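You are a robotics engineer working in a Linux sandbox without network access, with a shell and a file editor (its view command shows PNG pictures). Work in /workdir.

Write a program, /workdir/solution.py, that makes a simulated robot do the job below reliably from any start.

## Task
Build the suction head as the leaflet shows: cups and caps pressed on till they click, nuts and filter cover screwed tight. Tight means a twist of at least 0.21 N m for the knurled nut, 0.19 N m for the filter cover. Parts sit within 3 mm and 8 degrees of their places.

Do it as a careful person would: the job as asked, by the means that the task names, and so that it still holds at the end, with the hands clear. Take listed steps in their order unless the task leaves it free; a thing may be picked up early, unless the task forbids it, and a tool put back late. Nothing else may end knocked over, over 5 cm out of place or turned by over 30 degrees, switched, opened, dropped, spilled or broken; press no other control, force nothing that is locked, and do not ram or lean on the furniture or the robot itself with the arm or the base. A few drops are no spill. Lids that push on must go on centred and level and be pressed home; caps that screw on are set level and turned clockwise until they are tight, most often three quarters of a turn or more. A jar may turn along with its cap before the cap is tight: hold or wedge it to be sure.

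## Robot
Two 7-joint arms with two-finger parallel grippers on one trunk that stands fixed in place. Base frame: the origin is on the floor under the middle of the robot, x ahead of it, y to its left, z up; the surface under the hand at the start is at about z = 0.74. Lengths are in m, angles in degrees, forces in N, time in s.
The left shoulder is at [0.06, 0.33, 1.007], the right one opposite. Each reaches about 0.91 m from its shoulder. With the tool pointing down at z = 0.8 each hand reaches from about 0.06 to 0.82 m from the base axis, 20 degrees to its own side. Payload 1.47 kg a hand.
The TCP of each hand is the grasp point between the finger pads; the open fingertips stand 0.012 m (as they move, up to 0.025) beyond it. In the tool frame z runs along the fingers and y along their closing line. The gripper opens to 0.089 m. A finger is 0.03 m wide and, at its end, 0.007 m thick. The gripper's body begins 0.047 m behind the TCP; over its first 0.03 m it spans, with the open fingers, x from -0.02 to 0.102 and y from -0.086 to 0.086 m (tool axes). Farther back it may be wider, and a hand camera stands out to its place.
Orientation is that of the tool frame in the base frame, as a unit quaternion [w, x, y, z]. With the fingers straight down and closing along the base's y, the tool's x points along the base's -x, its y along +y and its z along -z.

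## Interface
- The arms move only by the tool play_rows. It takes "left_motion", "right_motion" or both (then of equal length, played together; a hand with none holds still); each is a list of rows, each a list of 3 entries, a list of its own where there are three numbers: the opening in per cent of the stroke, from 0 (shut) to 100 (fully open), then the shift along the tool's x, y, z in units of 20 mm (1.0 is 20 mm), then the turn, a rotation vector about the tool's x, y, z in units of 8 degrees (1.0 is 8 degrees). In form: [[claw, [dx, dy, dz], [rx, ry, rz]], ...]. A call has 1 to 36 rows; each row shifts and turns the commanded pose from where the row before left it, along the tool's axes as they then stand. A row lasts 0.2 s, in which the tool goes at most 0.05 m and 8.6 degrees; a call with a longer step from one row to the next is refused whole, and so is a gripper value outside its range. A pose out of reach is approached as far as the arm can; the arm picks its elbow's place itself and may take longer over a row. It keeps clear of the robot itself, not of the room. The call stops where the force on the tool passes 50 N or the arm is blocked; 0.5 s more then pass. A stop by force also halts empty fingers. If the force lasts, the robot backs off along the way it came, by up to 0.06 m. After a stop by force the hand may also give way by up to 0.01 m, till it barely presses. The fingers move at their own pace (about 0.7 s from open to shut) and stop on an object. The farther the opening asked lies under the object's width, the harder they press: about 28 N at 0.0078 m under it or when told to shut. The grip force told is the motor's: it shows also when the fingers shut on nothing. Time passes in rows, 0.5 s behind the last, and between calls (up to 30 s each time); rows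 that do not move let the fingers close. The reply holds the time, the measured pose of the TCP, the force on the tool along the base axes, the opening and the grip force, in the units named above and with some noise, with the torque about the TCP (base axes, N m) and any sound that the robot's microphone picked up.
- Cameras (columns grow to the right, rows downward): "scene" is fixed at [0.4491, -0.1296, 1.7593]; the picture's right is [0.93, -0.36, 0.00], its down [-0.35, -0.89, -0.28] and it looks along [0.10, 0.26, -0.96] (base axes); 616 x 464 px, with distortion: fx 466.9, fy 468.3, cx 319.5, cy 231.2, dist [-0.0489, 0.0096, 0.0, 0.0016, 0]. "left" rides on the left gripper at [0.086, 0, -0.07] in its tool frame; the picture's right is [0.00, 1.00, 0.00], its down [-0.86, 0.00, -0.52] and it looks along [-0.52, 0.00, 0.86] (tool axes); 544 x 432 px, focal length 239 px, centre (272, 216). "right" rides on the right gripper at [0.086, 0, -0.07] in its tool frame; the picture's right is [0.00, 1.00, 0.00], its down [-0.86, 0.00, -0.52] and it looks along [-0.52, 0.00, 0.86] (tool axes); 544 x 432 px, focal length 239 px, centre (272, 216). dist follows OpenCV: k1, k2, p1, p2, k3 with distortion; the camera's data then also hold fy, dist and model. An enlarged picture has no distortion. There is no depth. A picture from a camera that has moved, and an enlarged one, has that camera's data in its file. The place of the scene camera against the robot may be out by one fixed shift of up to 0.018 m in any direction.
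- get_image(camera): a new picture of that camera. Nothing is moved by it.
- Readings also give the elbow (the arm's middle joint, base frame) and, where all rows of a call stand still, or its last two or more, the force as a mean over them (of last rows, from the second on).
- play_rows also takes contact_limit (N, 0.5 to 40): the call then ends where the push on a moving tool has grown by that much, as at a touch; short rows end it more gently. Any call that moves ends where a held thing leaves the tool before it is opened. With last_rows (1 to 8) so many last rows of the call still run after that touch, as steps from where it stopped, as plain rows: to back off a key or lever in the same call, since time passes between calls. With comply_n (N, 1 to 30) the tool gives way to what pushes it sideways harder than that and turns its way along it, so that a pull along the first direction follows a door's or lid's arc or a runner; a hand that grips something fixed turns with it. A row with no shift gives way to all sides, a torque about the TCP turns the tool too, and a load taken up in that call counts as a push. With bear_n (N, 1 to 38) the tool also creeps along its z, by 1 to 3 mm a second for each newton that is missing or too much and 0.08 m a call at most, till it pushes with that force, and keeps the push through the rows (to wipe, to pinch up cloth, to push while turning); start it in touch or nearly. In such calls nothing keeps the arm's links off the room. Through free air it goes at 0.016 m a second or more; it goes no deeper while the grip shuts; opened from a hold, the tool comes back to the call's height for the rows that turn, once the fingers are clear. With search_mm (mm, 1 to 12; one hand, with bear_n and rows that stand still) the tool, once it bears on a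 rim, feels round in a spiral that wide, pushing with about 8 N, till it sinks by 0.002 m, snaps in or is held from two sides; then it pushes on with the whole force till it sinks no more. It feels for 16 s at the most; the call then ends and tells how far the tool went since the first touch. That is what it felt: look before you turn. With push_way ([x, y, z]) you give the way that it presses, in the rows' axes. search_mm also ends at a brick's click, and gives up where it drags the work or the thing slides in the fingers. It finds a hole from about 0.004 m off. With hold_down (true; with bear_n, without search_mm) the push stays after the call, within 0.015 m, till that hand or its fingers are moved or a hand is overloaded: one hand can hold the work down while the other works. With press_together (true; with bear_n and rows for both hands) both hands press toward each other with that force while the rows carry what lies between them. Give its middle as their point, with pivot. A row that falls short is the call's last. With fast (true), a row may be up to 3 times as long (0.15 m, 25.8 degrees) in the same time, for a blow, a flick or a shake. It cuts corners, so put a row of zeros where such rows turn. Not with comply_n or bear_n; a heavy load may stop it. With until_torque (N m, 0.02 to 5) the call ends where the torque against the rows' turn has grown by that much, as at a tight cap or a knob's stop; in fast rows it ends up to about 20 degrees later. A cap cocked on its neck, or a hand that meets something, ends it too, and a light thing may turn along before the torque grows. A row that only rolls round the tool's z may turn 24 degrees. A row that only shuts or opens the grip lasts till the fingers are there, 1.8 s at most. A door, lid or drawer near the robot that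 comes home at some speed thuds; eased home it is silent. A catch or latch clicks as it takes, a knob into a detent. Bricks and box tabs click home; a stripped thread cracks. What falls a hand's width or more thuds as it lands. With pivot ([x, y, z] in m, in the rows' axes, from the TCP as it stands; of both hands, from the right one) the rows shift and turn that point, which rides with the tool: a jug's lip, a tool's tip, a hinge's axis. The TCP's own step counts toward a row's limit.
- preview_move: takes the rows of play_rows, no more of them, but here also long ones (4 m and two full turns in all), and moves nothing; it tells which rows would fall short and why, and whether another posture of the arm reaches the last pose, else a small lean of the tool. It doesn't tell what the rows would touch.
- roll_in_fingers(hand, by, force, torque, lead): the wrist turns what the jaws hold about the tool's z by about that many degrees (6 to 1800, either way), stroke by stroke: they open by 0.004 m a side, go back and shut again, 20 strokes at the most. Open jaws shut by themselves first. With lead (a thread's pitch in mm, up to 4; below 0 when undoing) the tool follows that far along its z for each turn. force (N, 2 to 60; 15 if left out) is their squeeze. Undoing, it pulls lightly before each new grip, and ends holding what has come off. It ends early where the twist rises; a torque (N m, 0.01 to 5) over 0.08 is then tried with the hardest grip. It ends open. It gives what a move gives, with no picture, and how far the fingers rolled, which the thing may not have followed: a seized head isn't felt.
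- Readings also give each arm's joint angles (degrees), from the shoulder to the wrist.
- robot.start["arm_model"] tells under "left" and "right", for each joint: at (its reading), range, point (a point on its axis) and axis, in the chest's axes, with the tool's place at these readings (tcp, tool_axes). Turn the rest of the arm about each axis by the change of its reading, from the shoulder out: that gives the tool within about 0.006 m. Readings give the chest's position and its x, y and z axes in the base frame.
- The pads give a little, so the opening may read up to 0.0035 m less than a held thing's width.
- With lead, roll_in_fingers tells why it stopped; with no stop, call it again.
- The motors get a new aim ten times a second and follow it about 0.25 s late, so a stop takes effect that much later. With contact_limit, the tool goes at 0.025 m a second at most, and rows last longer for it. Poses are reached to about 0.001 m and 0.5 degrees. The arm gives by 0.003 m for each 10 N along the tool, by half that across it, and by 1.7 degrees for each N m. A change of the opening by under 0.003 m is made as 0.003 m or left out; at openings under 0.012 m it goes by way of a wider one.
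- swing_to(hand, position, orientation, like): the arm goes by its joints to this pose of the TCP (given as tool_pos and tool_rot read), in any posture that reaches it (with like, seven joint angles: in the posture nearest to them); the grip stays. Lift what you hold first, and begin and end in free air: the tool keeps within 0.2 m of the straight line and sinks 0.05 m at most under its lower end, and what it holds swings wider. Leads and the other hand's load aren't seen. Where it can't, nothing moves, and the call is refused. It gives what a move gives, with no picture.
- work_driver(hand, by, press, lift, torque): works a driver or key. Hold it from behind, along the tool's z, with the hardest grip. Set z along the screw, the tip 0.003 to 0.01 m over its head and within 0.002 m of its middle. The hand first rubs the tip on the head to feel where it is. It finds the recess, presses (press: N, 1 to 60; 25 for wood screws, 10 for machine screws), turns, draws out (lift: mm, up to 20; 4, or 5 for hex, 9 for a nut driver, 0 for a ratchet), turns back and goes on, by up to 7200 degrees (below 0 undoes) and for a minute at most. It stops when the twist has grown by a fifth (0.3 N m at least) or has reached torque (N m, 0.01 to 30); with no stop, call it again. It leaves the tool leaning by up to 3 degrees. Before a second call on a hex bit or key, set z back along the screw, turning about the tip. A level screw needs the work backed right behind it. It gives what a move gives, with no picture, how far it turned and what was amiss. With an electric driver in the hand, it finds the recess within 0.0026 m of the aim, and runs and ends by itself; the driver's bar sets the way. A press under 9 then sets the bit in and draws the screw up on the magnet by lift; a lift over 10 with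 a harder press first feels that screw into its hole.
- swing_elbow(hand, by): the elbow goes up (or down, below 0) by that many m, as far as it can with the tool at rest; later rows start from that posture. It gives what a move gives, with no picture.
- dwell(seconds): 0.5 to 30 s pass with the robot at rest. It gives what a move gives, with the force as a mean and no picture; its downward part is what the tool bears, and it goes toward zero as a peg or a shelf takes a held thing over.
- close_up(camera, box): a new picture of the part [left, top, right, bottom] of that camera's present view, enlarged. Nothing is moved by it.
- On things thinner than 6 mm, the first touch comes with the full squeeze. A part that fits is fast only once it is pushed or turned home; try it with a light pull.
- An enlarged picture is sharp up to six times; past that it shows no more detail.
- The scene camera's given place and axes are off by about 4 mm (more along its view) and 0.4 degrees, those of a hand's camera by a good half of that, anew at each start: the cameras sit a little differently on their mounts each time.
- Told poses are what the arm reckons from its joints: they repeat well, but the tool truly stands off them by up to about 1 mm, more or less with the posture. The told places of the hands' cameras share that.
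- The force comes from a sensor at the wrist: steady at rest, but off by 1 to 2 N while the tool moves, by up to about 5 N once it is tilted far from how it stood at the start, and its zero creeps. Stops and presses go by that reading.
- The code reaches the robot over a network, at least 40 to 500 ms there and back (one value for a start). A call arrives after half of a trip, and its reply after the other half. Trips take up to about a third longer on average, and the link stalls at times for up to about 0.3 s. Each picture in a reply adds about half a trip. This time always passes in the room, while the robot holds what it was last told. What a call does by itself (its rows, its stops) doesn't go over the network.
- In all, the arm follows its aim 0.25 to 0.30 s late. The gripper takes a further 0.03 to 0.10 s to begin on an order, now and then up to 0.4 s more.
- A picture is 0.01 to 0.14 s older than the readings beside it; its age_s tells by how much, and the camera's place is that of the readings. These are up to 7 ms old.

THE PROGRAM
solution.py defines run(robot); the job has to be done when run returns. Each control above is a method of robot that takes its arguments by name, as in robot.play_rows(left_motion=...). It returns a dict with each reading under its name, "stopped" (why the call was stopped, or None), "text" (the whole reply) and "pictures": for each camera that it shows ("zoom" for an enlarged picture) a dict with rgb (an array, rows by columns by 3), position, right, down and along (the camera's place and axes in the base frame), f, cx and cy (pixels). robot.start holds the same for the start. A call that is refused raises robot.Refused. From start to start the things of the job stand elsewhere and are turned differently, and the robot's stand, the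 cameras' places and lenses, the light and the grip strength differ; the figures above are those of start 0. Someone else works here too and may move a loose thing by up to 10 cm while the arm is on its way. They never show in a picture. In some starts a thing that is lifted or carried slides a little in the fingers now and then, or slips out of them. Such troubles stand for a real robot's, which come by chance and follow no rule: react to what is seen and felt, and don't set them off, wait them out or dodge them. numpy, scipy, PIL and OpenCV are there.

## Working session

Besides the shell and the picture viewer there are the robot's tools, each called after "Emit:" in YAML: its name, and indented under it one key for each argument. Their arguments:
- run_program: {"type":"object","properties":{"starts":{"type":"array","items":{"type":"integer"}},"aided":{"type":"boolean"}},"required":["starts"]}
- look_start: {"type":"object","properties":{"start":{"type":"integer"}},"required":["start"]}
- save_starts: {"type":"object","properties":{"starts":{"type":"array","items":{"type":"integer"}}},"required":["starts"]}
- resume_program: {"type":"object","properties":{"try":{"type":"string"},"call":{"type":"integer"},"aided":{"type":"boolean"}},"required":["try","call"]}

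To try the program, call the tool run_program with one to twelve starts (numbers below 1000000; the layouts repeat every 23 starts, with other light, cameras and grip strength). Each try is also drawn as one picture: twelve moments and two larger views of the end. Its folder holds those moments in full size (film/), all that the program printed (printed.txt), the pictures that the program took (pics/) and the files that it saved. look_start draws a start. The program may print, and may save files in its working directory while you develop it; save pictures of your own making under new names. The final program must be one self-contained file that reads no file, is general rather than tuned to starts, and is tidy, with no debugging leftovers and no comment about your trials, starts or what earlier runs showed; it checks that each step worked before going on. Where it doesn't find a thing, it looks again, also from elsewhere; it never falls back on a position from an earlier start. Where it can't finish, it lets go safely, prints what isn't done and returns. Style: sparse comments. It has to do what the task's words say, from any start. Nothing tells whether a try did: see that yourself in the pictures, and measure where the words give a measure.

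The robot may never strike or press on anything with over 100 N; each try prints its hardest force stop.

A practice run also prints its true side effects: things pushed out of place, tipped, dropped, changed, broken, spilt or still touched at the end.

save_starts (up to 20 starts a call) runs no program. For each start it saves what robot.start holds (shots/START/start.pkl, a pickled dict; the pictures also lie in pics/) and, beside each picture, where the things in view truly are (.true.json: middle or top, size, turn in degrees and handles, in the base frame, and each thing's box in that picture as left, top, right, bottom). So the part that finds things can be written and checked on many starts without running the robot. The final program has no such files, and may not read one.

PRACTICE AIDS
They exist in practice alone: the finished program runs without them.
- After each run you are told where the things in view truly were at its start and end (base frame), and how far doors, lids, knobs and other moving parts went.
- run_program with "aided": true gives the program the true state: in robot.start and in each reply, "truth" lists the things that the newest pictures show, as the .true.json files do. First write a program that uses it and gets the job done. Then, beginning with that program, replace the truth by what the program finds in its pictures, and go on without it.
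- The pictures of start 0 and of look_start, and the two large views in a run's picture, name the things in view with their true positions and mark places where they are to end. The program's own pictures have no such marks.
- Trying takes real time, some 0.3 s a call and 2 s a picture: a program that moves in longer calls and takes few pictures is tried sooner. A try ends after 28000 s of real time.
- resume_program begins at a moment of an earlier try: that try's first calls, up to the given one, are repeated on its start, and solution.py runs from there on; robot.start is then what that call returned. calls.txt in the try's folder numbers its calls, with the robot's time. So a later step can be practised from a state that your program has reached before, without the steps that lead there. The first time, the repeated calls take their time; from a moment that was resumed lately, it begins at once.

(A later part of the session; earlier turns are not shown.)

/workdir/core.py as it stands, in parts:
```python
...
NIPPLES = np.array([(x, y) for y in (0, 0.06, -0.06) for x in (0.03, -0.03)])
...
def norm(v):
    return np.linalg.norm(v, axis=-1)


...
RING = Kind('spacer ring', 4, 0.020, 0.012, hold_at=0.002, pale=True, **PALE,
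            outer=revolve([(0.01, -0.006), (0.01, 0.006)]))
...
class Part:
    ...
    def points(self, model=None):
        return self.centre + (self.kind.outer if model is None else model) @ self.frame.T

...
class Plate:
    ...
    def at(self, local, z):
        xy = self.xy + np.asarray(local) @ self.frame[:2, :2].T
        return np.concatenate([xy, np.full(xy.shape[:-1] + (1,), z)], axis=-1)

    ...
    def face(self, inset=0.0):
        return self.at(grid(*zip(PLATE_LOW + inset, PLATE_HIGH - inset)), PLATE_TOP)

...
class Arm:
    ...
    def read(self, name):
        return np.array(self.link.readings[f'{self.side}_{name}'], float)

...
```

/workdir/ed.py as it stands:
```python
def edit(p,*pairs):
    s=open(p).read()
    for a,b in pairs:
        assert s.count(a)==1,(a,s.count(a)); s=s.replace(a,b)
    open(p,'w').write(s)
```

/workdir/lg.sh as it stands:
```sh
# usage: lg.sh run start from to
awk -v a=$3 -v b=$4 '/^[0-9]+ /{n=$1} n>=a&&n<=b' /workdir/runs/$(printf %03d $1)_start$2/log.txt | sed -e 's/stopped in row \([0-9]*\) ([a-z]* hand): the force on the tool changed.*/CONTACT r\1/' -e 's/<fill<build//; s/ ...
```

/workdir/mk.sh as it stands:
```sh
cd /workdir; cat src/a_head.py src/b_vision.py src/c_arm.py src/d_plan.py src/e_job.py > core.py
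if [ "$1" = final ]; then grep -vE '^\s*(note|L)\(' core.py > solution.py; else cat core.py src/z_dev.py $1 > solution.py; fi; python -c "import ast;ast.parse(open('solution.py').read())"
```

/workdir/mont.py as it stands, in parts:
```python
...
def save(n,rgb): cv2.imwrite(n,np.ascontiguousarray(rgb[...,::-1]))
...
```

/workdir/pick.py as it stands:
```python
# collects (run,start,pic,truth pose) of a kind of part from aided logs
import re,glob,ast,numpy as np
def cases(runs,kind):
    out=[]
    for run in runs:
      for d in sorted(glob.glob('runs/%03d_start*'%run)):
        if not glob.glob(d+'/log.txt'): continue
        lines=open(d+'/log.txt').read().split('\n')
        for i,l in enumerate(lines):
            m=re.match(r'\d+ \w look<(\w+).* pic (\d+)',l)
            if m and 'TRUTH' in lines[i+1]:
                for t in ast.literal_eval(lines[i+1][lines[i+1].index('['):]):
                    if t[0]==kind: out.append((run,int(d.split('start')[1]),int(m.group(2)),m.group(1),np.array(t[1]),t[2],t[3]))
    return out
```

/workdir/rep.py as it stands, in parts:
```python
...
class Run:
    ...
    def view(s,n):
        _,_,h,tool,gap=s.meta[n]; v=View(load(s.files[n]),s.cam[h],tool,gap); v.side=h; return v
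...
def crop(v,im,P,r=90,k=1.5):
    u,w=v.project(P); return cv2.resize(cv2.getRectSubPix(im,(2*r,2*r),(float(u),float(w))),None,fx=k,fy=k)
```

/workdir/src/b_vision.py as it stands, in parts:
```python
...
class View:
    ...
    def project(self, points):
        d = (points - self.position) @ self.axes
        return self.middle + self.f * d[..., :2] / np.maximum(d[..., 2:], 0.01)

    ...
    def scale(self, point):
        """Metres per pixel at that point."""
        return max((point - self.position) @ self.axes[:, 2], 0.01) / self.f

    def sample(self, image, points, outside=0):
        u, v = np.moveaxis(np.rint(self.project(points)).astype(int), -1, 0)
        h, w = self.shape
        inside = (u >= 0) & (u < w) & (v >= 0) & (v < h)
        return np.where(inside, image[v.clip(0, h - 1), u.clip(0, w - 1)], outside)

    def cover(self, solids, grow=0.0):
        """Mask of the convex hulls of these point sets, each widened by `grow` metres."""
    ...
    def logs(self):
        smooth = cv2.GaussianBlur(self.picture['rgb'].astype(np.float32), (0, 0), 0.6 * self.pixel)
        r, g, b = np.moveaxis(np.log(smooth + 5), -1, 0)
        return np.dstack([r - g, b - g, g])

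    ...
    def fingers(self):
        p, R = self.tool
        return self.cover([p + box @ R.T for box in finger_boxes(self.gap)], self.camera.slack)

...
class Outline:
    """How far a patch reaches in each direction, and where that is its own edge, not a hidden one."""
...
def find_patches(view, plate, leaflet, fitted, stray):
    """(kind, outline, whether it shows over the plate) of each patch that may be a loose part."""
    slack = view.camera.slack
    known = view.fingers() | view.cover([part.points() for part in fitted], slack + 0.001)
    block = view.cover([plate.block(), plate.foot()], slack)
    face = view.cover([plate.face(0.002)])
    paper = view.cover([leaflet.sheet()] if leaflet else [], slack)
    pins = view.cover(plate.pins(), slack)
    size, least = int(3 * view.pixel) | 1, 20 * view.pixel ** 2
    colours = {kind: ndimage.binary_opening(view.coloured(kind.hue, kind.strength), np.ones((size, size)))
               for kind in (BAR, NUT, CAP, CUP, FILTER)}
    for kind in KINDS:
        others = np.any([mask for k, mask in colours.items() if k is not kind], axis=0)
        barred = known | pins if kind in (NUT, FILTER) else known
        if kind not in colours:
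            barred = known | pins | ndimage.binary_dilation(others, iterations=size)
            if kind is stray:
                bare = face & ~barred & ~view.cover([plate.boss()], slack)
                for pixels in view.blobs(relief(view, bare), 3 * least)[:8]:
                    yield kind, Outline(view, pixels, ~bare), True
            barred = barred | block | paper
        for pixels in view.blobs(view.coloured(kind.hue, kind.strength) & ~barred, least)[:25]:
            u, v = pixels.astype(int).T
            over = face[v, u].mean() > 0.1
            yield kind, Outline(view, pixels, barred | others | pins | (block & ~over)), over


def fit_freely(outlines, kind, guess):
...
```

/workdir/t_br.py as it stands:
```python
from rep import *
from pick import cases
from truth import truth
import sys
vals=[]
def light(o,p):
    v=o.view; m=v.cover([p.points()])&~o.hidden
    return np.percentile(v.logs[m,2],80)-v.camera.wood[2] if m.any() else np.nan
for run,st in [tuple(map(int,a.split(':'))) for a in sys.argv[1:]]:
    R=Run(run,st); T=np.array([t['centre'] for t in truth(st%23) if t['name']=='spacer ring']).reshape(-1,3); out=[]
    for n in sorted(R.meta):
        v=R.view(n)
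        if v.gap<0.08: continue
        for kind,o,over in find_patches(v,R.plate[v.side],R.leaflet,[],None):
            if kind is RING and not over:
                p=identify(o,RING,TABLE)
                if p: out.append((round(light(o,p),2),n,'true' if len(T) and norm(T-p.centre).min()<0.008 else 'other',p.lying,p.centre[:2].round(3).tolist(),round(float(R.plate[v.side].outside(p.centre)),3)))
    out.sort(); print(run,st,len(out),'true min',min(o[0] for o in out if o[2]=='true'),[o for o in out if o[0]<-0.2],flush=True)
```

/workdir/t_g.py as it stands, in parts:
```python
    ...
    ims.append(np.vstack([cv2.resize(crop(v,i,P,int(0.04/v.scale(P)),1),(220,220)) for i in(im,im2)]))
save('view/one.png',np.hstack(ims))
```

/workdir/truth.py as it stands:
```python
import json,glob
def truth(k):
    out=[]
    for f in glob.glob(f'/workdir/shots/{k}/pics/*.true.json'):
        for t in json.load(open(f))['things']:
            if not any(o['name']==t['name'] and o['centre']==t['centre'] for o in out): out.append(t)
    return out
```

```bash
cd /workdir && python - <<'E'
s=open('t_br.py').read()
s=s.replace("""    v=o.view; m=v.cover([p.points()])&~o.hidden
""","""    v=o.view; m=np.zeros(v.shape,bool); u,w=o.pixels.astype(int).T; m[w,u]=True
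""").replace("vals=[]","""_i=Outline.__init__
def _j(s,v,px,h): _i(s,v,px,h); s.pixels=px
Outline.__init__=_j""").replace("o[0]<-0.2","o[0]<-0.3")
open('t_br.py','w').write(s)
E
(timeout 550 python t_br.py 19:118 19:113 23:152 21:14 22:2 > /tmp/b1.txt 2>&1 &); timeout 550 python t_br.py 19:117 20:127 23:146 21:8 22:5 > /tmp/b2.txt 2>&1; sleep 20; cat /tmp/b1.txt /tmp/b2.txt | sed 's/np.float[0-9]*//g; s/np.//g'
```

```text
19 118 63 true min -0.3 [((-2.0), 32, 'other', True_, [0.573, 0.091], 0.0), ((-1.41), 29, 'other', True_, [0.596, 0.119], 0.005), ((-1.33), 27, 'other', True_, [0.596, 0.119], 0.006)]
19 113 40 true min 0.07 []
23 152 20 true min 0.08 []
21 14 424 true min 0.07 [((-0.88), 176, 'other', True_, [0.605, 0.166], 0.002), ((-0.77), 207, 'other', True_, [0.606, 0.166], 0.001), ((-0.76), 315, 'other', True_, [0.605, 0.167], 0.002), ((-0.74), 362, 'other', True_, [0.605, 0.168], 0.003), ((-0.72), 222, 'other', True_, [0.605, 0.168], 0.003), ((-0.72), 269, 'other', True_, [0.605, 0.168], 0.003), ((-0.62), 388, 'other', False_, [0.549, -0.159], 0.0), ((-0.48), 431, 'other', False_, [0.547, 0.125], 0.0), ((-0.22), 270, 'other', True_, [0.565, -0.293], 0.132)]
22 2 136 true min 0.25 []
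19 117 25 true min 0.25 []
20 127 22 true min 0.32 []
23 146 18 true min -0.11 []
21 8 203 true min -0.21 []
22 5 74 true min 0.21 [((-0.57), 13, 'other', False_, [0.791, 0.03], 0.136)]
```

```bash
cd /workdir && python - <<'E'
from ed import edit
edit('src/b_vision.py',
("""            over = face[v, u].mean() > 0.1
            yield kind, Outline(view, pixels, barred | others | pins | (block & ~over)), over
""","""            over = face[v, u].mean() > 0.1
            if kind is not RING or np.percentile(view.logs[v, u, 2], 80) > view.camera.wood[2] - 1.2:
                yield kind, Outline(view, pixels, barred | others | pins | (block & ~over)), over
"""))
E
sh mk.sh; cp -r src src_027; python t_reg.py src 19 20
```

```text
[(('air filter', 'ok'), 18), (('blanking cap', 'ok'), 36), (('filter cover', 'ok'), 18), (('knurled nut', 'ok'), 36), (('spacer ring', 'ok'), 72), (('stop bar', 'ok'), 18), (('suction cup', 'ok'), 72)]
```

Emit:
run_program:
  starts: [165,345,357,350,344,307]

```text
start 165: the program ran to its end; ended at 1148 s after 471 calls; force stops 0; side effects: none; picture: runs/030_start165/film.png
truly, at the start (base frame, m): spacer ring middle [0.382, 0.075, 0.746], turned -145.0 degrees; spacer ring middle [0.65, 0.208, 0.746], turned -56.0 degrees; spacer ring middle [0.529, 0.051, 0.746], turned -172.0 degrees; spacer ring middle [0.457, 0.246, 0.746], turned 10.0 degrees; stop bar middle [0.727, -0.122, 0.748], turned 130.0 degrees; air filter middle [0.342, -0.165, 0.757], turned 132.0 degrees; suction cup middle [0.575, -0.202, 0.757], turned 166.0 degrees; suction cup middle [0.42, -0.046, 0.757], turned -137.0 degrees; suction cup middle [0.636, -0.418, 0.757], turned 96.0 degrees; suction cup middle [0.69, -0.281,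 0.757], turned 76.0 degrees; blanking cap middle [0.524, -0.083, 0.748], turned 17.0 degrees; knurled nut middle [0.574, 0.307, 0.748], turned -123.0 degrees; blanking cap middle [0.833, -0.274, 0.748], turned 163.0 degrees; knurled nut middle [0.461, 0.078, 0.748], turned -106.0 degrees; filter cover middle [0.612, -0.277, 0.766], turned 91.0 degrees
truly, at the end (base frame, m): spacer ring middle [0.63, 0.084, 0.789], turned -56.0 degrees; spacer ring middle [0.57, -0.035, 0.789], turned -172.0 degrees; spacer ring middle [0.63, -0.035, 0.789], turned 10.0 degrees; stop bar middle [0.601, 0.146, 0.786], turned 90.0 degrees; air filter middle [0.601, -0.115, 0.804], turned 132.0 degrees; suction cup middle [0.57, 0.085, 0.812], turned -133.0 degrees; suction cup middle [0.63, 0.085, 0.812], turned -139.0 degrees; suction cup middle [0.57, -0.035, 0.812], turned 97.0 degrees; suction cup middle [0.63, -0.035, 0.812], turned 75.0 degrees; blanking cap middle [0.57, 0.025, 0.797], turned 70.0 degrees; knurled nut middle [0.634, 0.145, 0.802], turned -153.0 degrees; blanking cap middle [0.63, 0.025, 0.797], turned -137.0 degrees; knurled nut middle [0.566, 0.145, 0.802], turned -147.0 degrees; filter cover middle [0.6, -0.115, 0.805], turned 98.0 degrees
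[237] The blanking cap has not found its seat; feeling for it.
[471] The suction head is built.

start 345: the program ran to its end; ended at 1050 s after 476 calls; force stops 0; side effects: none; picture: runs/030_start345/film.png
truly, at the start (base frame, m): spacer ring middle [0.68, 0.375, 0.746], turned -156.0 degrees; spacer ring middle [0.522, 0.067, 0.746], turned 0.0 degrees; spacer ring middle [0.598, 0.348, 0.746], turned 52.0 degrees; spacer ring middle [0.454, 0.229, 0.746], turned -74.0 degrees; stop bar middle [0.772, 0.322, 0.748], turned -73.0 degrees; air filter middle [0.532, 0.014, 0.757], turned -126.0 degrees; suction cup middle [0.761, -0.192, 0.757], turned -7.0 degrees; suction cup middle [0.431, -0.212, 0.757], turned -97.0 degrees; suction cup middle [0.7, -0.253, 0.757], turned -95.0 degrees; suction cup middle [0.702, -0.158, 0.757], turned -28.0 degrees; blanking cap middle [0.752, 0.078, 0.748], turned 141.0 degrees; knurled nut middle [0.474, 0.305, 0.748], turned 139.0 degrees; blanking cap middle [0.748, 0.167, 0.748], turned 80.0 degrees; knurled nut middle [0.548, 0.381, 0.748], turned 133.0 degrees; filter cover middle [0.559, -0.188, 0.766], turned -22.0 degrees
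truly, at the end (base frame, m): spacer ring middle [0.62, 0.014, 0.789], turned -157.0 degrees; spacer ring middle [0.68, 0.135, 0.789], turned 1.0 degrees; spacer ring middle [0.62, 0.135, 0.789], turned -74.0 degrees; stop bar middle [0.65, 0.195, 0.786], turned -90.0 degrees; air filter middle [0.65, -0.065, 0.804], turned -126.0 degrees; suction cup middle [0.62, 0.135, 0.812], turned -6.0 degrees; suction cup middle [0.62, 0.015, 0.812], turned -98.0 degrees; suction cup middle [0.68, 0.015, 0.812], turned -93.0 degrees; suction cup middle [0.68, 0.135, 0.812], turned 65.0 degrees; blanking cap middle [0.68, 0.075, 0.797], turned -20.0 degrees; knurled nut middle [0.616, 0.195, 0.802], turned 156.0 degrees; blanking cap middle [0.62, 0.075, 0.797], turned -84.0 degrees; knurled nut middle [0.684, 0.195, 0.802], turned 120.0 degrees; filter cover middle [0.65, -0.065, 0.805], turned -15.0 degrees
[337] The suction cup has not found its seat; feeling for it.
[389] The suction cup has not found its seat; feeling for it.
[476] The suction head is built.

start 357: the program ran to its end; ended at 1132 s after 478 calls; force stops 0; side effects: none; picture: runs/030_start357/film.png
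truly, at the start (base frame, m): spacer ring middle [0.619, 0.506, 0.746], turned 155.0 degrees; spacer ring middle [0.852, 0.36, 0.746], turned -74.0 degrees; spacer ring middle [0.76, 0.144, 0.746], turned -84.0 degrees; spacer ring middle [0.612, 0.307, 0.746], turned 46.0 degrees; stop bar middle [0.774, -0.012, 0.748], turned -38.0 degrees; air filter middle [0.796, -0.091, 0.757], turned -164.0 degrees; suction cup middle [0.602, -0.224, 0.757], turned -115.0 degrees; suction cup middle [0.79, -0.213, 0.757], turned 155.0 degrees; suction cup middle [0.688, -0.054, 0.757], turned -158.0 degrees; suction cup middle [0.466, -0.166, 0.757], turned -160.0 degrees; blanking cap middle [0.492, -0.114, 0.748], turned -7.0 degrees; knurled nut middle [0.37, 0.298, 0.748], turned 94.0 degrees; blanking cap middle [0.523, 0.224, 0.748], turned -177.0 degrees; knurled nut middle [0.728, 0.254, 0.748], turned -62.0 degrees; filter cover middle [0.49, 0.011, 0.766], turned 31.0 degrees
truly, at the end (base frame, m): spacer ring middle [0.57, 0.065, 0.789], turned 154.0 degrees; spacer ring middle [0.631, 0.065, 0.789], turned -69.0 degrees; spacer ring middle [0.57, 0.184, 0.789], turned -99.0 degrees; spacer ring middle [0.63, 0.185, 0.789], turned 46.0 degrees; stop bar middle [0.6, 0.245, 0.786], turned -90.0 degrees; air filter middle [0.601, -0.015, 0.804], turned -164.0 degrees; suction cup middle [0.63, 0.065, 0.812], turned -111.0 degrees; suction cup middle [0.57, 0.065, 0.812], turned 146.0 degrees; suction cup middle [0.63, 0.185, 0.812], turned -159.0 degrees; suction cup middle [0.57, 0.185, 0.812], turned -161.0 degrees; blanking cap middle [0.57, 0.125, 0.797], turned -156.0 degrees; knurled nut middle [0.566, 0.245, 0.802], turned 142.0 degrees; blanking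 cap middle [0.63, 0.125, 0.797], turned 116.0 degrees; knurled nut middle [0.634, 0.245, 0.802], turned -89.0 degrees; filter cover middle [0.6, -0.015, 0.805], turned 40.0 degrees
[161] Setback: the blanking cap slipped out of the fingers.
[336] The suction cup has not found its seat; feeling for it.
[361] The suction cup has not found its seat; feeling for it.
[478] The suction head is built.

start 350: the program ran to its end; ended at 1173 s after 534 calls; force stops 0; side effects: none; picture: runs/030_start350/film.png
truly, at the start (base frame, m): spacer ring middle [0.445, 0.02, 0.746], turned 61.0 degrees; spacer ring middle [0.622, 0.286, 0.746], turned -37.0 degrees; spacer ring middle [0.703, 0.091, 0.746], turned 33.0 degrees; spacer ring middle [0.732, 0.282, 0.746], turned 55.0 degrees; stop bar middle [0.718, -0.061, 0.748], turned 101.0 degrees; air filter middle [0.672, -0.207, 0.757], turned 81.0 degrees; suction cup middle [0.563, -0.249, 0.757], turned -15.0 degrees; suction cup middle [0.723, -0.261, 0.757], turned 27.0 degrees; suction cup middle [0.478, -0.108, 0.757], turned -4.0 degrees; suction cup middle [0.694, -0.375, 0.757], turned 4.0 degrees; blanking cap middle [0.69, -0.14, 0.748], turned 46.0 degrees; knurled nut middle [0.495, 0.096, 0.748], turned -63.0 degrees; blanking cap middle [0.709, 0.033, 0.748], turned -10.0 degrees; knurled nut middle [0.564, 0.189, 0.748], turned 34.0 degrees; filter cover middle [0.79, 0.02, 0.766], turned 74.0 degrees
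truly, at the end (base frame, m): spacer ring middle [0.57, 0.085, 0.789], turned 63.0 degrees; spacer ring middle [0.63, -0.035, 0.789], turned -33.0 degrees; spacer ring middle [0.63, 0.085, 0.789], turned 33.0 degrees; spacer ring middle [0.57, -0.035, 0.789], turned 56.0 degrees; stop bar middle [0.601, 0.145, 0.786], turned 90.0 degrees; air filter middle [0.6, -0.115, 0.804], turned 81.0 degrees; suction cup middle [0.57, 0.085, 0.812], turned -2.0 degrees; suction cup middle [0.63, -0.035, 0.812], turned 35.0 degrees; suction cup middle [0.63, 0.085, 0.812], turned 0.0 degrees; suction cup middle [0.57, -0.035, 0.812], turned 0.0 degrees; blanking cap middle [0.57, 0.025, 0.797], turned 23.0 degrees; knurled nut middle [0.566, 0.145, 0.802], turned -73.0 degrees; blanking cap middle [0.63, 0.025, 0.797], turned -145.0 degrees; knurled nut middle [0.634, 0.145, 0.802], turned 98.0 degrees; filter cover middle [0.6, -0.115, 0.805], turned 78.0 degrees
[219] Setback: the fingers did not close on the blanking cap.
[371] The suction cup has not found its seat; feeling for it.
[399] The suction cup has not found its seat; feeling for it.
[466] The suction cup has not found its seat; feeling for it.
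[534] The suction head is built.

start 344: the program ran to its end; ended at 1098 s after 463 calls; force stops 0; side effects: none; picture: runs/030_start344/film.png
truly, at the start (base frame, m): spacer ring middle [0.531, 0.218, 0.746], turned 100.0 degrees; spacer ring middle [0.646, 0.317, 0.746], turned -177.0 degrees; spacer ring middle [0.768, -0.071, 0.746], turned 152.0 degrees; spacer ring middle [0.655, 0.216, 0.746], turned -172.0 degrees; stop bar middle [0.403, 0.076, 0.748], turned 9.0 degrees; air filter middle [0.683, -0.227, 0.757], turned 168.0 degrees; suction cup middle [0.66, -0.309, 0.757], turned -135.0 degrees; suction cup middle [0.373, -0.181, 0.757], turned -40.0 degrees; suction cup middle [0.813, -0.133, 0.757], turned 172.0 degrees; suction cup middle [0.493, 0.017, 0.757], turned 108.0 degrees; blanking cap middle [0.503, 0.155, 0.748], turned -131.0 degrees; knurled nut middle [0.527, -0.16, 0.748], turned 115.0 degrees; blanking cap middle [0.673, -0.058, 0.748], turned -146.0 degrees; knurled nut middle [0.773, 0.106, 0.748], turned -136.0 degrees; filter cover middle [0.733, -0.296, 0.766], turned 61.0 degrees
truly, at the end (base frame, m): spacer ring middle [0.57, 0.084, 0.789], turned 97.0 degrees; spacer ring middle [0.57, -0.035, 0.789], turned -177.0 degrees; spacer ring middle [0.63, -0.035, 0.789], turned 62.0 degrees; spacer ring middle [0.63, 0.085, 0.789], turned -172.0 degrees; stop bar middle [0.6, 0.144, 0.786], turned 90.0 degrees; air filter middle [0.6, -0.115, 0.804], turned 168.0 degrees; suction cup middle [0.63, -0.035, 0.812], turned -137.0 degrees; suction cup middle [0.57, -0.035, 0.812], turned -39.0 degrees; suction cup middle [0.57, 0.085, 0.812], turned 165.0 degrees; suction cup middle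 [0.63, 0.085, 0.812], turned 108.0 degrees; blanking cap middle [0.63, 0.025, 0.797], turned 47.0 degrees; knurled nut middle [0.634, 0.145, 0.802], turned 73.0 degrees; blanking cap middle [0.57, 0.025, 0.797], turned 70.0 degrees; knurled nut middle [0.566, 0.145, 0.802], turned -146.0 degrees; filter cover middle [0.6, -0.115, 0.805], turned 69.0 degrees
[307] The spacer ring has not found its seat; feeling for it.
[356] The suction cup has not found its seat; feeling for it.
[384] The suction cup has not found its seat; feeling for it.
[463] The suction head is built.

start 307: the program ran to its end; ended at 1154 s after 504 calls; force stops 0; side effects: none; picture: runs/030_start307/film.png
truly, at the start (base frame, m): spacer ring middle [0.675, 0.315, 0.746], turned 77.0 degrees; spacer ring middle [0.692, 0.383, 0.746], turned -54.0 degrees; spacer ring middle [0.592, 0.453, 0.746], turned -142.0 degrees; spacer ring middle [0.785, 0.344, 0.746], turned 103.0 degrees; stop bar middle [0.461, 0.376, 0.748], turned 53.0 degrees; air filter middle [0.721, -0.116, 0.757], turned -97.0 degrees; suction cup middle [0.741, 0.028, 0.757], turned -62.0 degrees; suction cup middle [0.739, -0.234, 0.757], turned 115.0 degrees; suction cup middle [0.471, 0.038, 0.757], turned -10.0 degrees; suction cup middle [0.465, -0.319, 0.757], turned 74.0 degrees; blanking cap middle [0.569, 0.288, 0.748], turned -128.0 degrees; knurled nut middle [0.741, 0.19, 0.748], turned -7.0 degrees; blanking cap middle [0.467, -0.219, 0.748], turned 37.0 degrees; knurled nut middle [0.365, 0.128, 0.748], turned 110.0 degrees; filter cover middle [0.568, -0.21, 0.766], turned -36.0 degrees
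truly, at the end (base frame, m): spacer ring middle [0.63, 0.135, 0.789], turned 83.0 degrees; spacer ring middle [0.57, 0.135, 0.789], turned -53.0 degrees; spacer ring middle [0.57, 0.015, 0.789], turned -156.0 degrees; spacer ring middle [0.63, 0.015, 0.789], turned 105.0 degrees; stop bar middle [0.6, 0.195, 0.786], turned 90.0 degrees; air filter middle [0.6, -0.065, 0.804], turned -97.0 degrees; suction cup middle [0.63, 0.135, 0.812], turned -66.0 degrees; suction cup middle [0.57, 0.015, 0.812], turned 163.0 degrees; suction cup middle [0.57, 0.135, 0.812], turned -9.0 degrees; suction cup middle [0.63, 0.015, 0.812], turned 72.0 degrees; blanking cap middle [0.57, 0.075, 0.797], turned 90.0 degrees; knurled nut middle [0.634, 0.195, 0.802], turned -34.0 degrees; blanking cap middle [0.63, 0.075, 0.797], turned -105.0 degrees; knurled nut middle [0.566, 0.195, 0.802], turned 68.0 degrees; filter cover middle [0.6, -0.065, 0.805], turned -26.0 degrees
[150] The blanking cap is not where it was; looking again.
[203] Setback: the blanking cap slipped out of the fingers.
[216] Setback: the blanking cap slipped out of the fingers.
[328] Setback: the spacer ring slipped out of the fingers.
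[368] The suction cup has not found its seat; feeling for it.
[434] The suction cup is not where it was; looking again.
[504] The suction head is built.
```

```bash
cd /workdir && cat lg2.sh; for s in 165 345 357 350 344 307; do echo "== $s"; grep -iE "twist|torque|tight" runs/030_start$s/log.txt | tail -4; done; sh lg2.sh 30 350 185 240
```

```text
# usage: lg2.sh run start from to [width]: log without repeated truth lines and dull calls
sh /workdir/lg.sh $1 $2 $3 $4 ${5:-200} | grep -v "look<.*F \[" | awk '/TRUTH/{if($0==t)next; t=$0} {print}' | grep -v "move<go\|move<twist\|move<lift"
== 165
466 t1140 r play<grip<twist<screw [ 0.5998 -0.1152  0.8253] F [0.1, 0.1, -0.5] Tz 0.0 g 0.0407 27.3  
467 t1141 r play<move<twist<screw [ 0.5998 -0.1152  0.8253] F [0.1, 0.0, -0.4] Tz 0.29 g 0.0407 28.0  
468 t1142 r play<move<twist<screw [ 0.5998 -0.1152  0.8253] F [0.1, -0.2, -0.4] Tz 0.32 g 0.0407 27.7  
  turned 1120 torque 0.290
== 345
471 t1042 r play<move<twist<screw [ 0.6504 -0.0658  0.8253] F [0.4, -0.1, -0.1] Tz 0.32 g 0.0409 27.8  
472 t1043 r play<move<twist<screw [ 0.6504 -0.0658  0.8253] F [0.0, 0.1, 0.0] Tz 0.34 g 0.0403 28.3  
473 t1044 r play<move<twist<screw [ 0.6504 -0.0658  0.8253] F [-0.1, -0.1, 0.2] Tz 0.36 g 0.0403 27.5  
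  turned 1030 torque 0.300
== 357
473 t1123 r play<move<twist<screw [ 0.6002 -0.0148  0.8249] F [0.2, -0.7, 0.1] Tz 0.28 g 0.0408 27.9  
474 t1124 r play<move<twist<screw [ 0.6002 -0.0148  0.8249] F [-0.1, -0.6, 0.0] Tz 0.29 g 0.0408 27.6  
475 t1125 r play<move<twist<screw [ 0.6002 -0.0148  0.8249] F [-0.1, -0.9, 0.0] Tz 0.31 g 0.0408 28.2  
  turned 1059 torque 0.290
== 350
529 t1164 r play<move<twist<screw [ 0.6    -0.1151  0.826 ] F [-0.2, -0.7, 0.1] Tz 0.24 g 0.0418 27.9  
530 t1165 r play<move<twist<screw [ 0.6    -0.1151  0.826 ] F [-0.4, -0.7, 0.0] Tz 0.37 g 0.0418 27.7  
531 t1166 r play<move<twist<screw [ 0.6    -0.1151  0.8259] F [-0.5, -0.7, -0.1] Tz 0.35 g 0.0418 27.4  
  turned 1030 torque 0.330
== 344
458 t1091 r play<grip<twist<screw [ 0.5998 -0.1148  0.8271] F [-0.1, 0.7, 0.4] Tz 0.0 g 0.042 26.0  
459 t1092 r play<move<twist<screw [ 0.5998 -0.1148  0.8271] F [0.2, 0.4, 0.4] Tz 0.3 g 0.042 25.3  
460 t1093 r play<move<twist<screw [ 0.5998 -0.1148  0.827 ] F [0.2, 0.4, 0.5] Tz 0.31 g 0.042 25.9  
  turned 1130 torque 0.300
== 307
499 t1147 r play<grip<twist<screw [ 0.6003 -0.0643  0.8235] F [0.1, 0.2, 0.5] Tz -0.01 g 0.0409 27.7  
500 t1148 r play<move<twist<screw [ 0.6004 -0.0643  0.8235] F [0.4, 0.1, 0.6] Tz 0.28 g 0.0409 27.6  
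501 t1149 r play<move<twist<screw [ 0.6004 -0.0643  0.8235] F [0.5, -0.1, 0.4] Tz 0.29 g 0.0409 27.3  
  turned 1110 torque 0.290
 plan ('left', 'cap [ 0.3498 -0.0753 0.7535] up1.0 d10.0', array([ 0.3498, -0.0753, 0.775 ]), 'toolz', array([ 0., 0., -1.]), 'cost 0.1') True 0.1s
186 t589 l grip<approach [ 0.3311 -0.082 0.8323] F [-0.1, 0.1, -0.2] Tz -0.04 g 0.0887 0.1 
187 t591 l swing<swing_over<travel<approach [ 0.3496 -0.0756 0.8356] F [-0.2, 0.1, -0.7] Tz 0.0 g 0.0887 0.2 [52, 15, 3, 121, -1, 44, -110] 
189 l look<approach pic 31
 seen in 31 ring [0.4449 0.0214 0.746 ] up1.0 d0.3; cap [ 0.35 -0.0751 0.7535] up1.0 d0.4 missing []
 plan ('left', 'cap [ 0.35 -0.0751 0.7535] up1.0 d0.4', array([ 0.35 , -0.0751, 0.775 ]), 'toolz', array([ 0., 0., -1.]), 'cost -0.5') True 0.1s
191 t595 l grip<take [ 0.35 -0.0753 0.8102] F [-0.5, 0.1, -0.3] Tz 0.0 g 0.0291 0.0 
192 t598 l move<feel<take [ 0.3497 -0.0754 0.7747] F [0.2, -0.2, -0.4] Tz 0.01 g 0.0291 0.1 
193 t599 l grip<take [ 0.3496 -0.0752 0.7746] F [-0.1, 0.3, -0.3] Tz 0.01 g 0.0164 28.3 
196 t603 l swing<swing_over<travel<insert [0.6293 0.0247 0.863 ] F [-0.4, 0.4, -0.4] Tz 0.0 g 0.0164 27.7 [28, 40, 1, 77, 0, 63, -136] 
198 l look<has_slid<insert<fit pic 32
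 slide blanking cap -0.0
200 t608 l move<feel<insert [0.6292 0.025 0.819 ] F [0.0, 0.0, -0.1] Tz 0.01 g 0.0164 28.0 ['CONTACT r10
201 t609 l move<feel<insert [0.629 0.0257 0.8186] F [0.7, -0.7, 1.9] Tz 0.01 g 0.0164 27.5 
202 t610 l grip<press<fit [0.6289 0.0257 0.8186] F [0.9, -0.6, 2.1] Tz 0.01 g 0.0164 27.5 
203 t611 l move<push_home<press [0.6295 0.0254 0.8185] F [-1.1, 0.4, 5.3] Tz 0.01 g 0.0164 28.1 
204 t612 l move<push_home<press [0.6295 0.0253 0.8186] F [-1.6, 0.4, 8.7] Tz 0.01 g 0.0164 27.9 
205 t613 l move<push_home<press [0.6289 0.0254 0.8173] F [-1.9, 1.0, 10.5] Tz 0.03 g 0.0164 27.8 ['heard: snap']
206 t614 l move<push_home<press [0.629 0.0254 0.8173] F [2.0, -0.4, 1.2] Tz 0.01 g 0.0164 27.6 
207 t615 l grip<let_go<press [0.6284 0.0255 0.8171] F [-0.1, 0.2, -0.6] Tz 0.01 g 0.0273 0.0 
## Fitted: blanking cap.
 plan ('right', 'cap [ 0.6884 -0.1388 0.7485] up0.0 d0.7', array([ 0.6895, -0.1375, 0.769 ]), 'toolz', array([-0.12, -0.13, -0.98]), 'cost 3.0') False 1.8s
209 t621 l swing<swing_over<travel<park [0.2992 0.6004 1.02 ] F [-0.4, 0.0, -0.4] Tz 0.0 g 0.0273 0.2 [-49, -23, 0, 130, 0, 72, -49] 
210 t622 r grip<approach [ 0.3001 -0.6 1.0203] F [0.0, -0.2, -0.3] Tz 0.0 g 0.0883 0.3 
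211 t625 r swing<swing_over<travel<approach [ 0.6899 -0.1364 0.8282] F [-0.1, -0.6, -0.1] Tz 0.01 g 0.0883 0.0 [19, 56, 0, 53, -5, 79, -28] 
213 r look<approach pic 33
 seen in 33 cap [ 0.6896 -0.1396 0.7485] up0.0 d0.2; filter [ 0.6722 -0.2074 0.757 ] up1.0 d0.3; cup [ 0.7229 -0.2617 0.757 ] up1.0 d1.1 missing []
 plan ('right', 'cap [ 0.6896 -0.1396 0.7485] up0.0 d0.2', array([ 0.6907, -0.1384, 0.769 ]), 'toolz', array([-0.12, -0.13, -0.98]), 'cost 2.1') False 1.8s
215 t630 r grip<take [ 0.6906 -0.1385 0.7942] F [0.1, -0.4, 0.2] Tz 0.01 g 0.0264 0.1 
216 t632 r move<feel<take [ 0.6906 -0.1385 0.7694] F [0.1, -0.3, 0.1] Tz 0.0 g 0.0264 0.1 
217 t634 r grip<take [ 0.6906 -0.1384 0.7696] F [0.2, -0.5, 0.2] Tz 0.0 g 0.0 22.5 
218 t635 r grip<take [ 0.6906 -0.1384 0.7696] F [0.1, -0.4, 0.1] Tz 0.0 g 0.026 0.1 
## Setback: the fingers did not close on the blanking cap.
220 t638 r grip<recover [ 0.6904 -0.1383 0.8294] F [0.1, -0.4, 0.4] Tz -0.01 g 0.0887 0.0 
223 r look<recover pic 34
 seen in 34 cap [ 0.6949 -0.0533 0.7485] up0.0 d0.6; ring [0.4449 0.0214 0.746 ] up1.0 d0.3; filter [ 0.6722 -0.2074 0.757 ] up1.0 d0.3; cup [ 0.7226 -0.2628 0.757 ] up1.0 d0.8; cup [ 0.5609 -0.2513 0
 plan ('right', 'cap [ 0.6949 -0.0533 0.7485] up0.0 d0.6', array([ 0.6949, -0.0533, 0.7668]), 'toolz', array([ 0., 0., -1.]), 'cost 1.6') False 1.9s
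224 t645 r swing<swing_over<travel<approach [ 0.6952 -0.053 0.8272] F [-0.1, -0.2, 0.0] Tz 0.01 g 0.0887 0.0 [24, 55, 0, 57, 0, 68, 46] 
226 r look<approach pic 35
 seen in 35 cap [ 0.695 -0.053 0.7485] up0.0 d0.3 missing []
 plan ('right', 'cap [ 0.695 -0.053 0.7485] up0.0 d0.3', array([ 0.695 , -0.053 , 0.7668]), 'toolz', array([ 0., 0., -1.]), 'cost 1.0') False 1.7s
228 t651 r grip<take [ 0.6954 -0.053 0.7915] F [0.0, -0.2, 0.1] Tz 0.01 g 0.0357 0.2 
229 t653 r move<feel<take [ 0.6947 -0.0529 0.7669] F [0.0, -0.3, 0.1] Tz 0.01 g 0.036 0.1 
230 t654 r grip<take [ 0.6947 -0.0528 0.7668] F [0.0, -0.4, 0.0] Tz 0.01 g 0.0267 28.4 
233 t659 r swing<swing_over<travel<put_down [ 0.3499 -0.0749 0.8463] F [-0.2, -0.3, -0.8] Tz 0.0 g 0.0267 28.0 [36, -5, 6, 144, 1, 41, 63] 
235 t663 r move<feel<put_down [ 0.3503 -0.0749 0.782 ] F [0.1, -0.5, -0.2] Tz 0.01 g 0.0267 28.2 
236 t665 r move<feel<put_down [ 0.3497 -0.0749 0.7665] F [0.1, -0.2, 0.0] Tz 0.01 g 0.0267 28.9 ['CONTACT r10
237 t666 r move<feel<put_down [ 0.3498 -0.0749 0.7665] F [0.0, -0.2, 0.2] Tz 0.01 g 0.0267 27.6 ['CONTACT r2
238 t668 r grip<let_go<put_down [ 0.3498 -0.0749 0.7665] F [0.1, -0.2, 0.0] Tz 0.01 g 0.0391 0.1 
 plan ('right', 'cap [ 0.35 -0.075 0.7485] up-0.0 d10.0', array([ 0.357 , -0.0583, 0.7673]), 'toolz', array([-0.33, -0.8 , -0.5 ]), 'cost 0.3') False 0.0s
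240 t670 r grip<approach [ 0.3495 -0.0748 0.8268] F [-0.2, -0.3, -0.2] Tz 0.01 g 0.0887 0.1 
```

```bash
cd /workdir && sed -n 330,620p src/e_job.py
```

```text
        """Takes hold of a part again that lies loose on its seat."""
        arm = pose.arm
        arm.grip(pose.gap)
        self.travel(arm, pose.p + HOVER * UP, pose.R)
        if not self.is_on(pose, seat, seat.rests):
            return False
        if arm.feel(pose.p + (seat.rests - seat.home) * UP):
            arm.grip(0)
        return arm.holding

    def push_home(self, arm, lowest, clicks, most):
        """Pushes down in steps till the click or that force, giving way to the sides."""
        rest, start = arm.read('ft_force'), arm.aim[0]
        for _ in range(24):
            force = arm.read('ft_force') - rest
            p = arm.pose[0]
            if self.link.clicks > clicks or force[2] > most or p[2] < lowest or norm((p - start)[:2]) > 0.004:
                break
            arm.move(arm.aim[0] + np.append(np.clip(force[:2] * 0.00015, -0.001, 0.001), -0.0025))
        arm.move(np.append(start[:2], max(arm.pose[0][2], arm.aim[0][2])))

    def withstands_pull(self, pose, seat):
        """Tries a part with a light pull; one that comes off stays in the hand."""
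        arm = pose.arm
        if not self.regain(pose, seat):
            return False
        rest = arm.read('ft_force')[2]
        for _ in range(7):
            arm.move(arm.aim[0] + 0.001 * UP)
            if rest - arm.read('ft_force')[2] > 10:
                self.let_go(arm, pose.gap)
                return True
        arm.load = pose.load
        arm.lift(HOVER)
        return False

    def press(self, pose, seat, clicks):
        """Presses the part on till it clicks: in the grip and then, if need be, from above."""
        arm = pose.arm
        arm.grip(0)
        self.push_home(arm, pose.p[2] - 0.008, clicks, 22)
        self.let_go(arm, pose.gap)
        for most in (26, 32, 36):
            if self.link.clicks > clicks or not self.is_on(pose, seat, seat.rests):
                break
            arm.grip(0.022 if seat.kind is CUP else 0.0)
            lean = np.sign(np.round(pose.R[2, 0], 2))
            top = arm.plate.at(seat.xy, seat.home + seat.kind.height) - pose.R @ (-0.012 * lean, 0, FINGERTIP)
            arm.go(top + 0.018 * UP)
            arm.feel(top - 0.001 * UP, 4, 0.002)
            self.push_home(arm, top[2] - 0.005, clicks, most)
            arm.lift(0.02)
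            arm.grip(pose.gap)
            arm.go(pose.p + HOVER * UP)
        if self.link.clicks == clicks and not self.withstands_pull(pose, seat):
            raise Retry(f'the {seat.kind.name} did not click')

    def twist(self, arm, kind):
        """Turns on with the full grip till the twist is ample or the fingers slip; gives the twist felt."""
        q = arm.read('joint angles')
        _, R, _, axes = arm.chain.forward(q)
        back = (np.clip(q[6], -130, 130) - q[6]) * np.sign(axes[6] @ R[:, 2])
        arm.move(arm.aim[0], arm.aim[1] @ about('z', back))
        rest, felt = arm.read('torque')[2], [0.0, 0.0]
        arm.grip(0)
        for _ in range(12):
            arm.move(arm.aim[0], arm.aim[1] @ about('z', NUDGE[kind]))
            felt = sorted(felt + [arm.read('torque')[2] - rest])[-2:]
            if felt[0] > 1.5 * TIGHT[kind]:
                break
        return felt[0]

    def screw(self, pose, seat):
        """Turns the part down its thread till it is tight, or else takes it off again."""
        arm, kind = pose.arm, seat.kind
        needed = 360 * (seat.rests - seat.home) * 1000 / PITCH[kind]
        turned, tight = 0.0, False
        while turned < needed + 1500 and not tight:
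            by, rose = arm.roll(by=float(np.clip(needed + 200 - turned, 300, 1800)), torque=TIGHT[kind] + 0.05,
                                lead=PITCH[kind], force=15 if turned < needed + 400 else 25)
            turned += max(by, 100)
            if not arm.holding and arm.pose[0][2] < pose.p[2] - 0.001:
                arm.move(np.append(arm.aim[0][:2], pose.p[2] + 0.001))
            if rose or turned > needed + 150:
                torque = self.twist(arm, kind)
                tight = torque > 1.1 * TIGHT[kind]
                L('  turned %.0f torque %.3f' % (turned, torque))
                arm.grip(pose.gap + 0.004)
        if tight and turned > 0.6 * needed:
            return arm.lift(HOVER)
        for _ in range(3):
            arm.roll(by=-1800, lead=-PITCH[kind], force=40)
            if arm.holding:
                arm.load = pose.load
                arm.grip(0)
                break
        arm.lift(HOVER)
        if not arm.load and self.is_on(pose, seat, seat.rests):
            raise GiveUp(f'the {kind.name} goes neither home nor off again')
        raise Retry(f'the {kind.name} did not take its thread')

    def fit(self, arm, seat):
        """Puts the held part on its seat and fastens it."""
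        pose = self.planner.seat_pose(arm, arm.load, arm.carry, seat)
        if pose is None:
            raise Retry(f'the {seat.kind.name} is not held so that it can be fitted')
        clicks = self.link.clicks
        try:
            self.insert(pose, seat)
        except Retry:
            if arm.load or not self.regain(pose, seat):
                raise
        arm.load = None
        if seat.kind.screws:
            self.screw(pose, seat)
        elif seat.kind in (CAP, CUP):
            self.press(pose, seat, clicks)
        else:
            self.let_go(arm, pose.gap)
            if not self.is_on(pose, seat, seat.home):
                raise Retry(f'the {seat.kind.name} is not on its seat')
        self.bench.fitted.append(seat.part(arm.plate))

    def recover(self, seat):
        """Puts down what is still held, or looks where it has got to."""
        arm = self.active
        if arm.load:
            return self.put_down(arm, seat)
        self.bench.stray = seat.kind
        arm.grip(STROKE)
        arm.lift(max(0.92 - arm.pose[0][2], 0.005))
        self.bench.update(arm.look())
        if self.bench.missing():
            self.search(seat.kind)

    def fill(self, seat):
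        self.setbacks, self.shifted, troubled = 0, 0, False
        self.planner.barred.clear()
        for _ in range(24):
            try:
                if troubled:
                    self.recover(seat)
                    troubled = False
                grasp, direct = self.approach(seat)
                self.take(grasp)
                if direct:
                    return self.fit(grasp.arm, seat)
                self.put_down(grasp.arm, seat)
                self.shifted += 1
            except Retry as setback:
                print(f'Setback: {setback}.')
                self.setbacks, troubled = self.setbacks + 1, True
                if self.setbacks > 7:
                    break
        raise GiveUp(f'the {seat.kind.name} could not be fitted')

    def inspect(self):
        """Takes up those seats again whose cap or cup no longer shows from any side."""
        bench = self.bench
        doubtful = [seat for seat in SEATS if seat.kind in (CAP, CUP) and seat not in self.todo]
        middle, views = bench.plate.at((0, 0), PLATE_TOP), 0
        for turn in (0, 100, -100):
            view = self.gaze(self.active, middle, turn, 0.16, 1) if doubtful else None
            if view:
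                L('  inspect', [round(share_seen(view, seat.part(bench.plate)), 2) for seat in doubtful])
                doubtful = [seat for seat in doubtful if share_seen(view, seat.part(bench.plate)) < 0.3]
                views += 1
        for seat in doubtful if views > 1 else ():
            print(f'A {seat.kind.name} has come off its seat.')
            centre = seat.part(bench.plate).centre
            bench.fitted = [part for part in bench.fitted if norm(part.centre - centre) > 0.006]
            bench.stray = seat.kind
            self.todo.insert(0, seat)

    def build(self):
        self.get_bearings()
        if self.bench.missing():
            self.search(None)
        while self.todo:
            self.fill(self.todo[0])
            kind = self.todo.pop(0).kind
            print(f'Fitted: {kind.name}.')
            if all(seat.kind is not kind for seat in self.todo):
                self.bench.stray = None
                self.bench.loose = [part for part in self.bench.loose if not part.astray]
            if self.setbacks:
                with suppress(Retry):
                    self.inspect()

    def clear_off(self):
        for arm in self.arms:
            try:
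                if arm.load:
                    self.put_down(arm, self.todo[0])
                self.park(arm)
            except (Retry, GiveUp, self.link.robot.Refused) as trouble:
                print(f'The {arm.side} hand stays where it is: {trouble}.')


def run(robot):
    job = Job(robot)
    try:
        job.build()
    except (GiveUp, Retry, robot.Refused) as trouble:
        print(f'Stopping: {trouble}.')
    job.clear_off()
    if job.todo:
        print('Not done: ' + ', '.join(seat.kind.name for seat in job.todo) + '.')
    else:
        print('The suction head is built.')
```

```bash
cd /workdir && cat > t_r4.py <<'E'
from rep import *
ims=[]
for st in(165,345):
    R=Run(30,st); P=R.plate['left']; best=[]
    ns=sorted(R.meta)[-14:]
    for xy in NIPPLES[2:]:
        c=P.at(xy,0.789); cand=[]
        for n in ns:
            v=R.view(n); uv=v.project(c); r=0.025/v.scale(c); ray=(c-v.position)/norm(c-v.position)
            if r<uv[0]<544-r and r<uv[1]<432-r and not v.sample(v.fingers(),c): cand.append((n,v,ray[2]))
        if not cand: ims.append(np.zeros((220,220,3),np.uint8)); continue
        n,v,_=max(cand,key=lambda c:c[2]+0.01*c[0]); a=cv2.resize(crop(v,v.picture['rgb'].copy(),c+(0,0,.008),int(0.03/v.scale(c)),1),(220,220)); cv2.putText(a,'%d:%d %s'%(st,n,c[:2].round(2)),(3,14),0,.45,(255,255,0)); ims.append(a)
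save('view/one.png',np.vstack([np.hstack(ims[:4]),np.hstack(ims[4:])]))
E
python t_r4.py; grep -h "share spacer" runs/030_start165/log.txt runs/030_start345/log.txt; grep -h "turned" runs/030_start*/log.txt | awk '{print $4}' | tr '\n' ' '; for s in 165 345 357 350 344 307; do echo $s $(grep -c "heard: snap" runs/030_start$s/log.txt); done
```

```text
  share spacer ring 1.00
  share spacer ring 1.00
  share spacer ring 1.00
  share spacer ring 1.00
  share spacer ring 1.00
  share spacer ring 1.00
  share spacer ring 1.00
  share spacer ring 1.00
0.350 0.380 0.290 0.310 0.360 0.290 0.350 0.330 0.300 0.340 0.350 0.300 0.380 0.330 0.330 0.300 0.360 0.290 165 6
345 6
357 6
350 6
344 6
307 6
```

View /workdir/view/one.png

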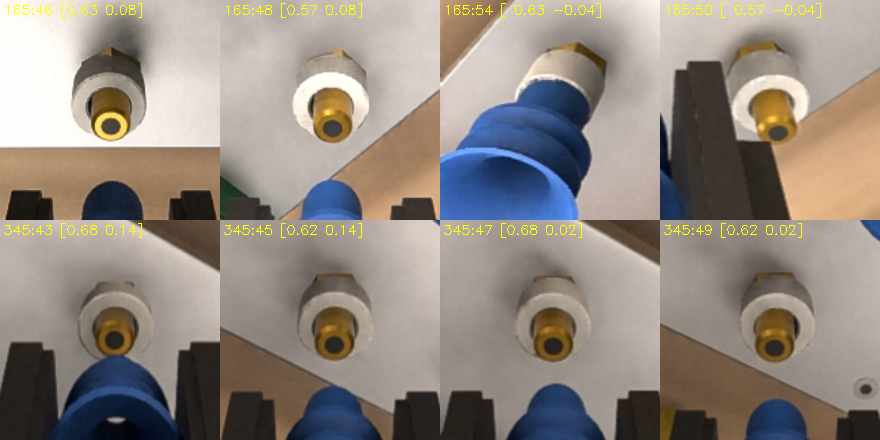

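```bash
cd /workdir && sh mk.sh final && cp solution.py sol_027.py && diff sol_026.py solution.py; wc -l solution.py; grep -nE "truth|pickle|open\(|note\(|L\(" solution.py
```

```text
27a28
> SHEET_WIDTH = 0.47
303c304,305
<         return np.degrees(np.arctan2(d[..., 1], d[..., 0])), np.hypot(d[..., 0], d[..., 1])
---
>         lit = self.logs[..., 2] + self.logs[..., :2].max(-1).clip(0) > 2.6      # near black has no colour
>         return np.degrees(np.arctan2(d[..., 1], d[..., 0])), np.hypot(d[..., 0], d[..., 1]) * lit
487c489
<     """The longest straight edge of paper behind the plate."""
---
>     """The longest straight edge of paper behind the plate, no longer than a sheet."""
494c496,497
<         paper = ndimage.binary_opening(paper, np.ones((3, 3)))
---
>         broad = ndimage.binary_erosion(paper, np.ones((5, 15)))
>         paper = ndimage.binary_propagation(broad, mask=ndimage.binary_opening(paper, np.ones((3, 3))))
506c509,511
<     ends = np.percentile(best[:, 1], (1, 99)) + (-0.012, 0.012)
---
>     along = edge[np.abs(np.polyval(line, edge[:, 1]) - edge[:, 0]) < 0.007, 1]
>     spans = np.abs(along[:, None] - along) < SHEET_WIDTH / 2
>     ends = np.percentile(along[spans[spans.sum(1).argmax()]], (1, 99)) + (-0.012, 0.012)
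594c599,600
<             yield kind, Outline(view, pixels, barred | others | pins | (block & ~over)), over
---
>             if kind is not RING or np.percentile(view.logs[v, u, 2], 80) > view.camera.wood[2] - 1.2:
>                 yield kind, Outline(view, pixels, barred | others | pins | (block & ~over)), over
1743 solution.py
```

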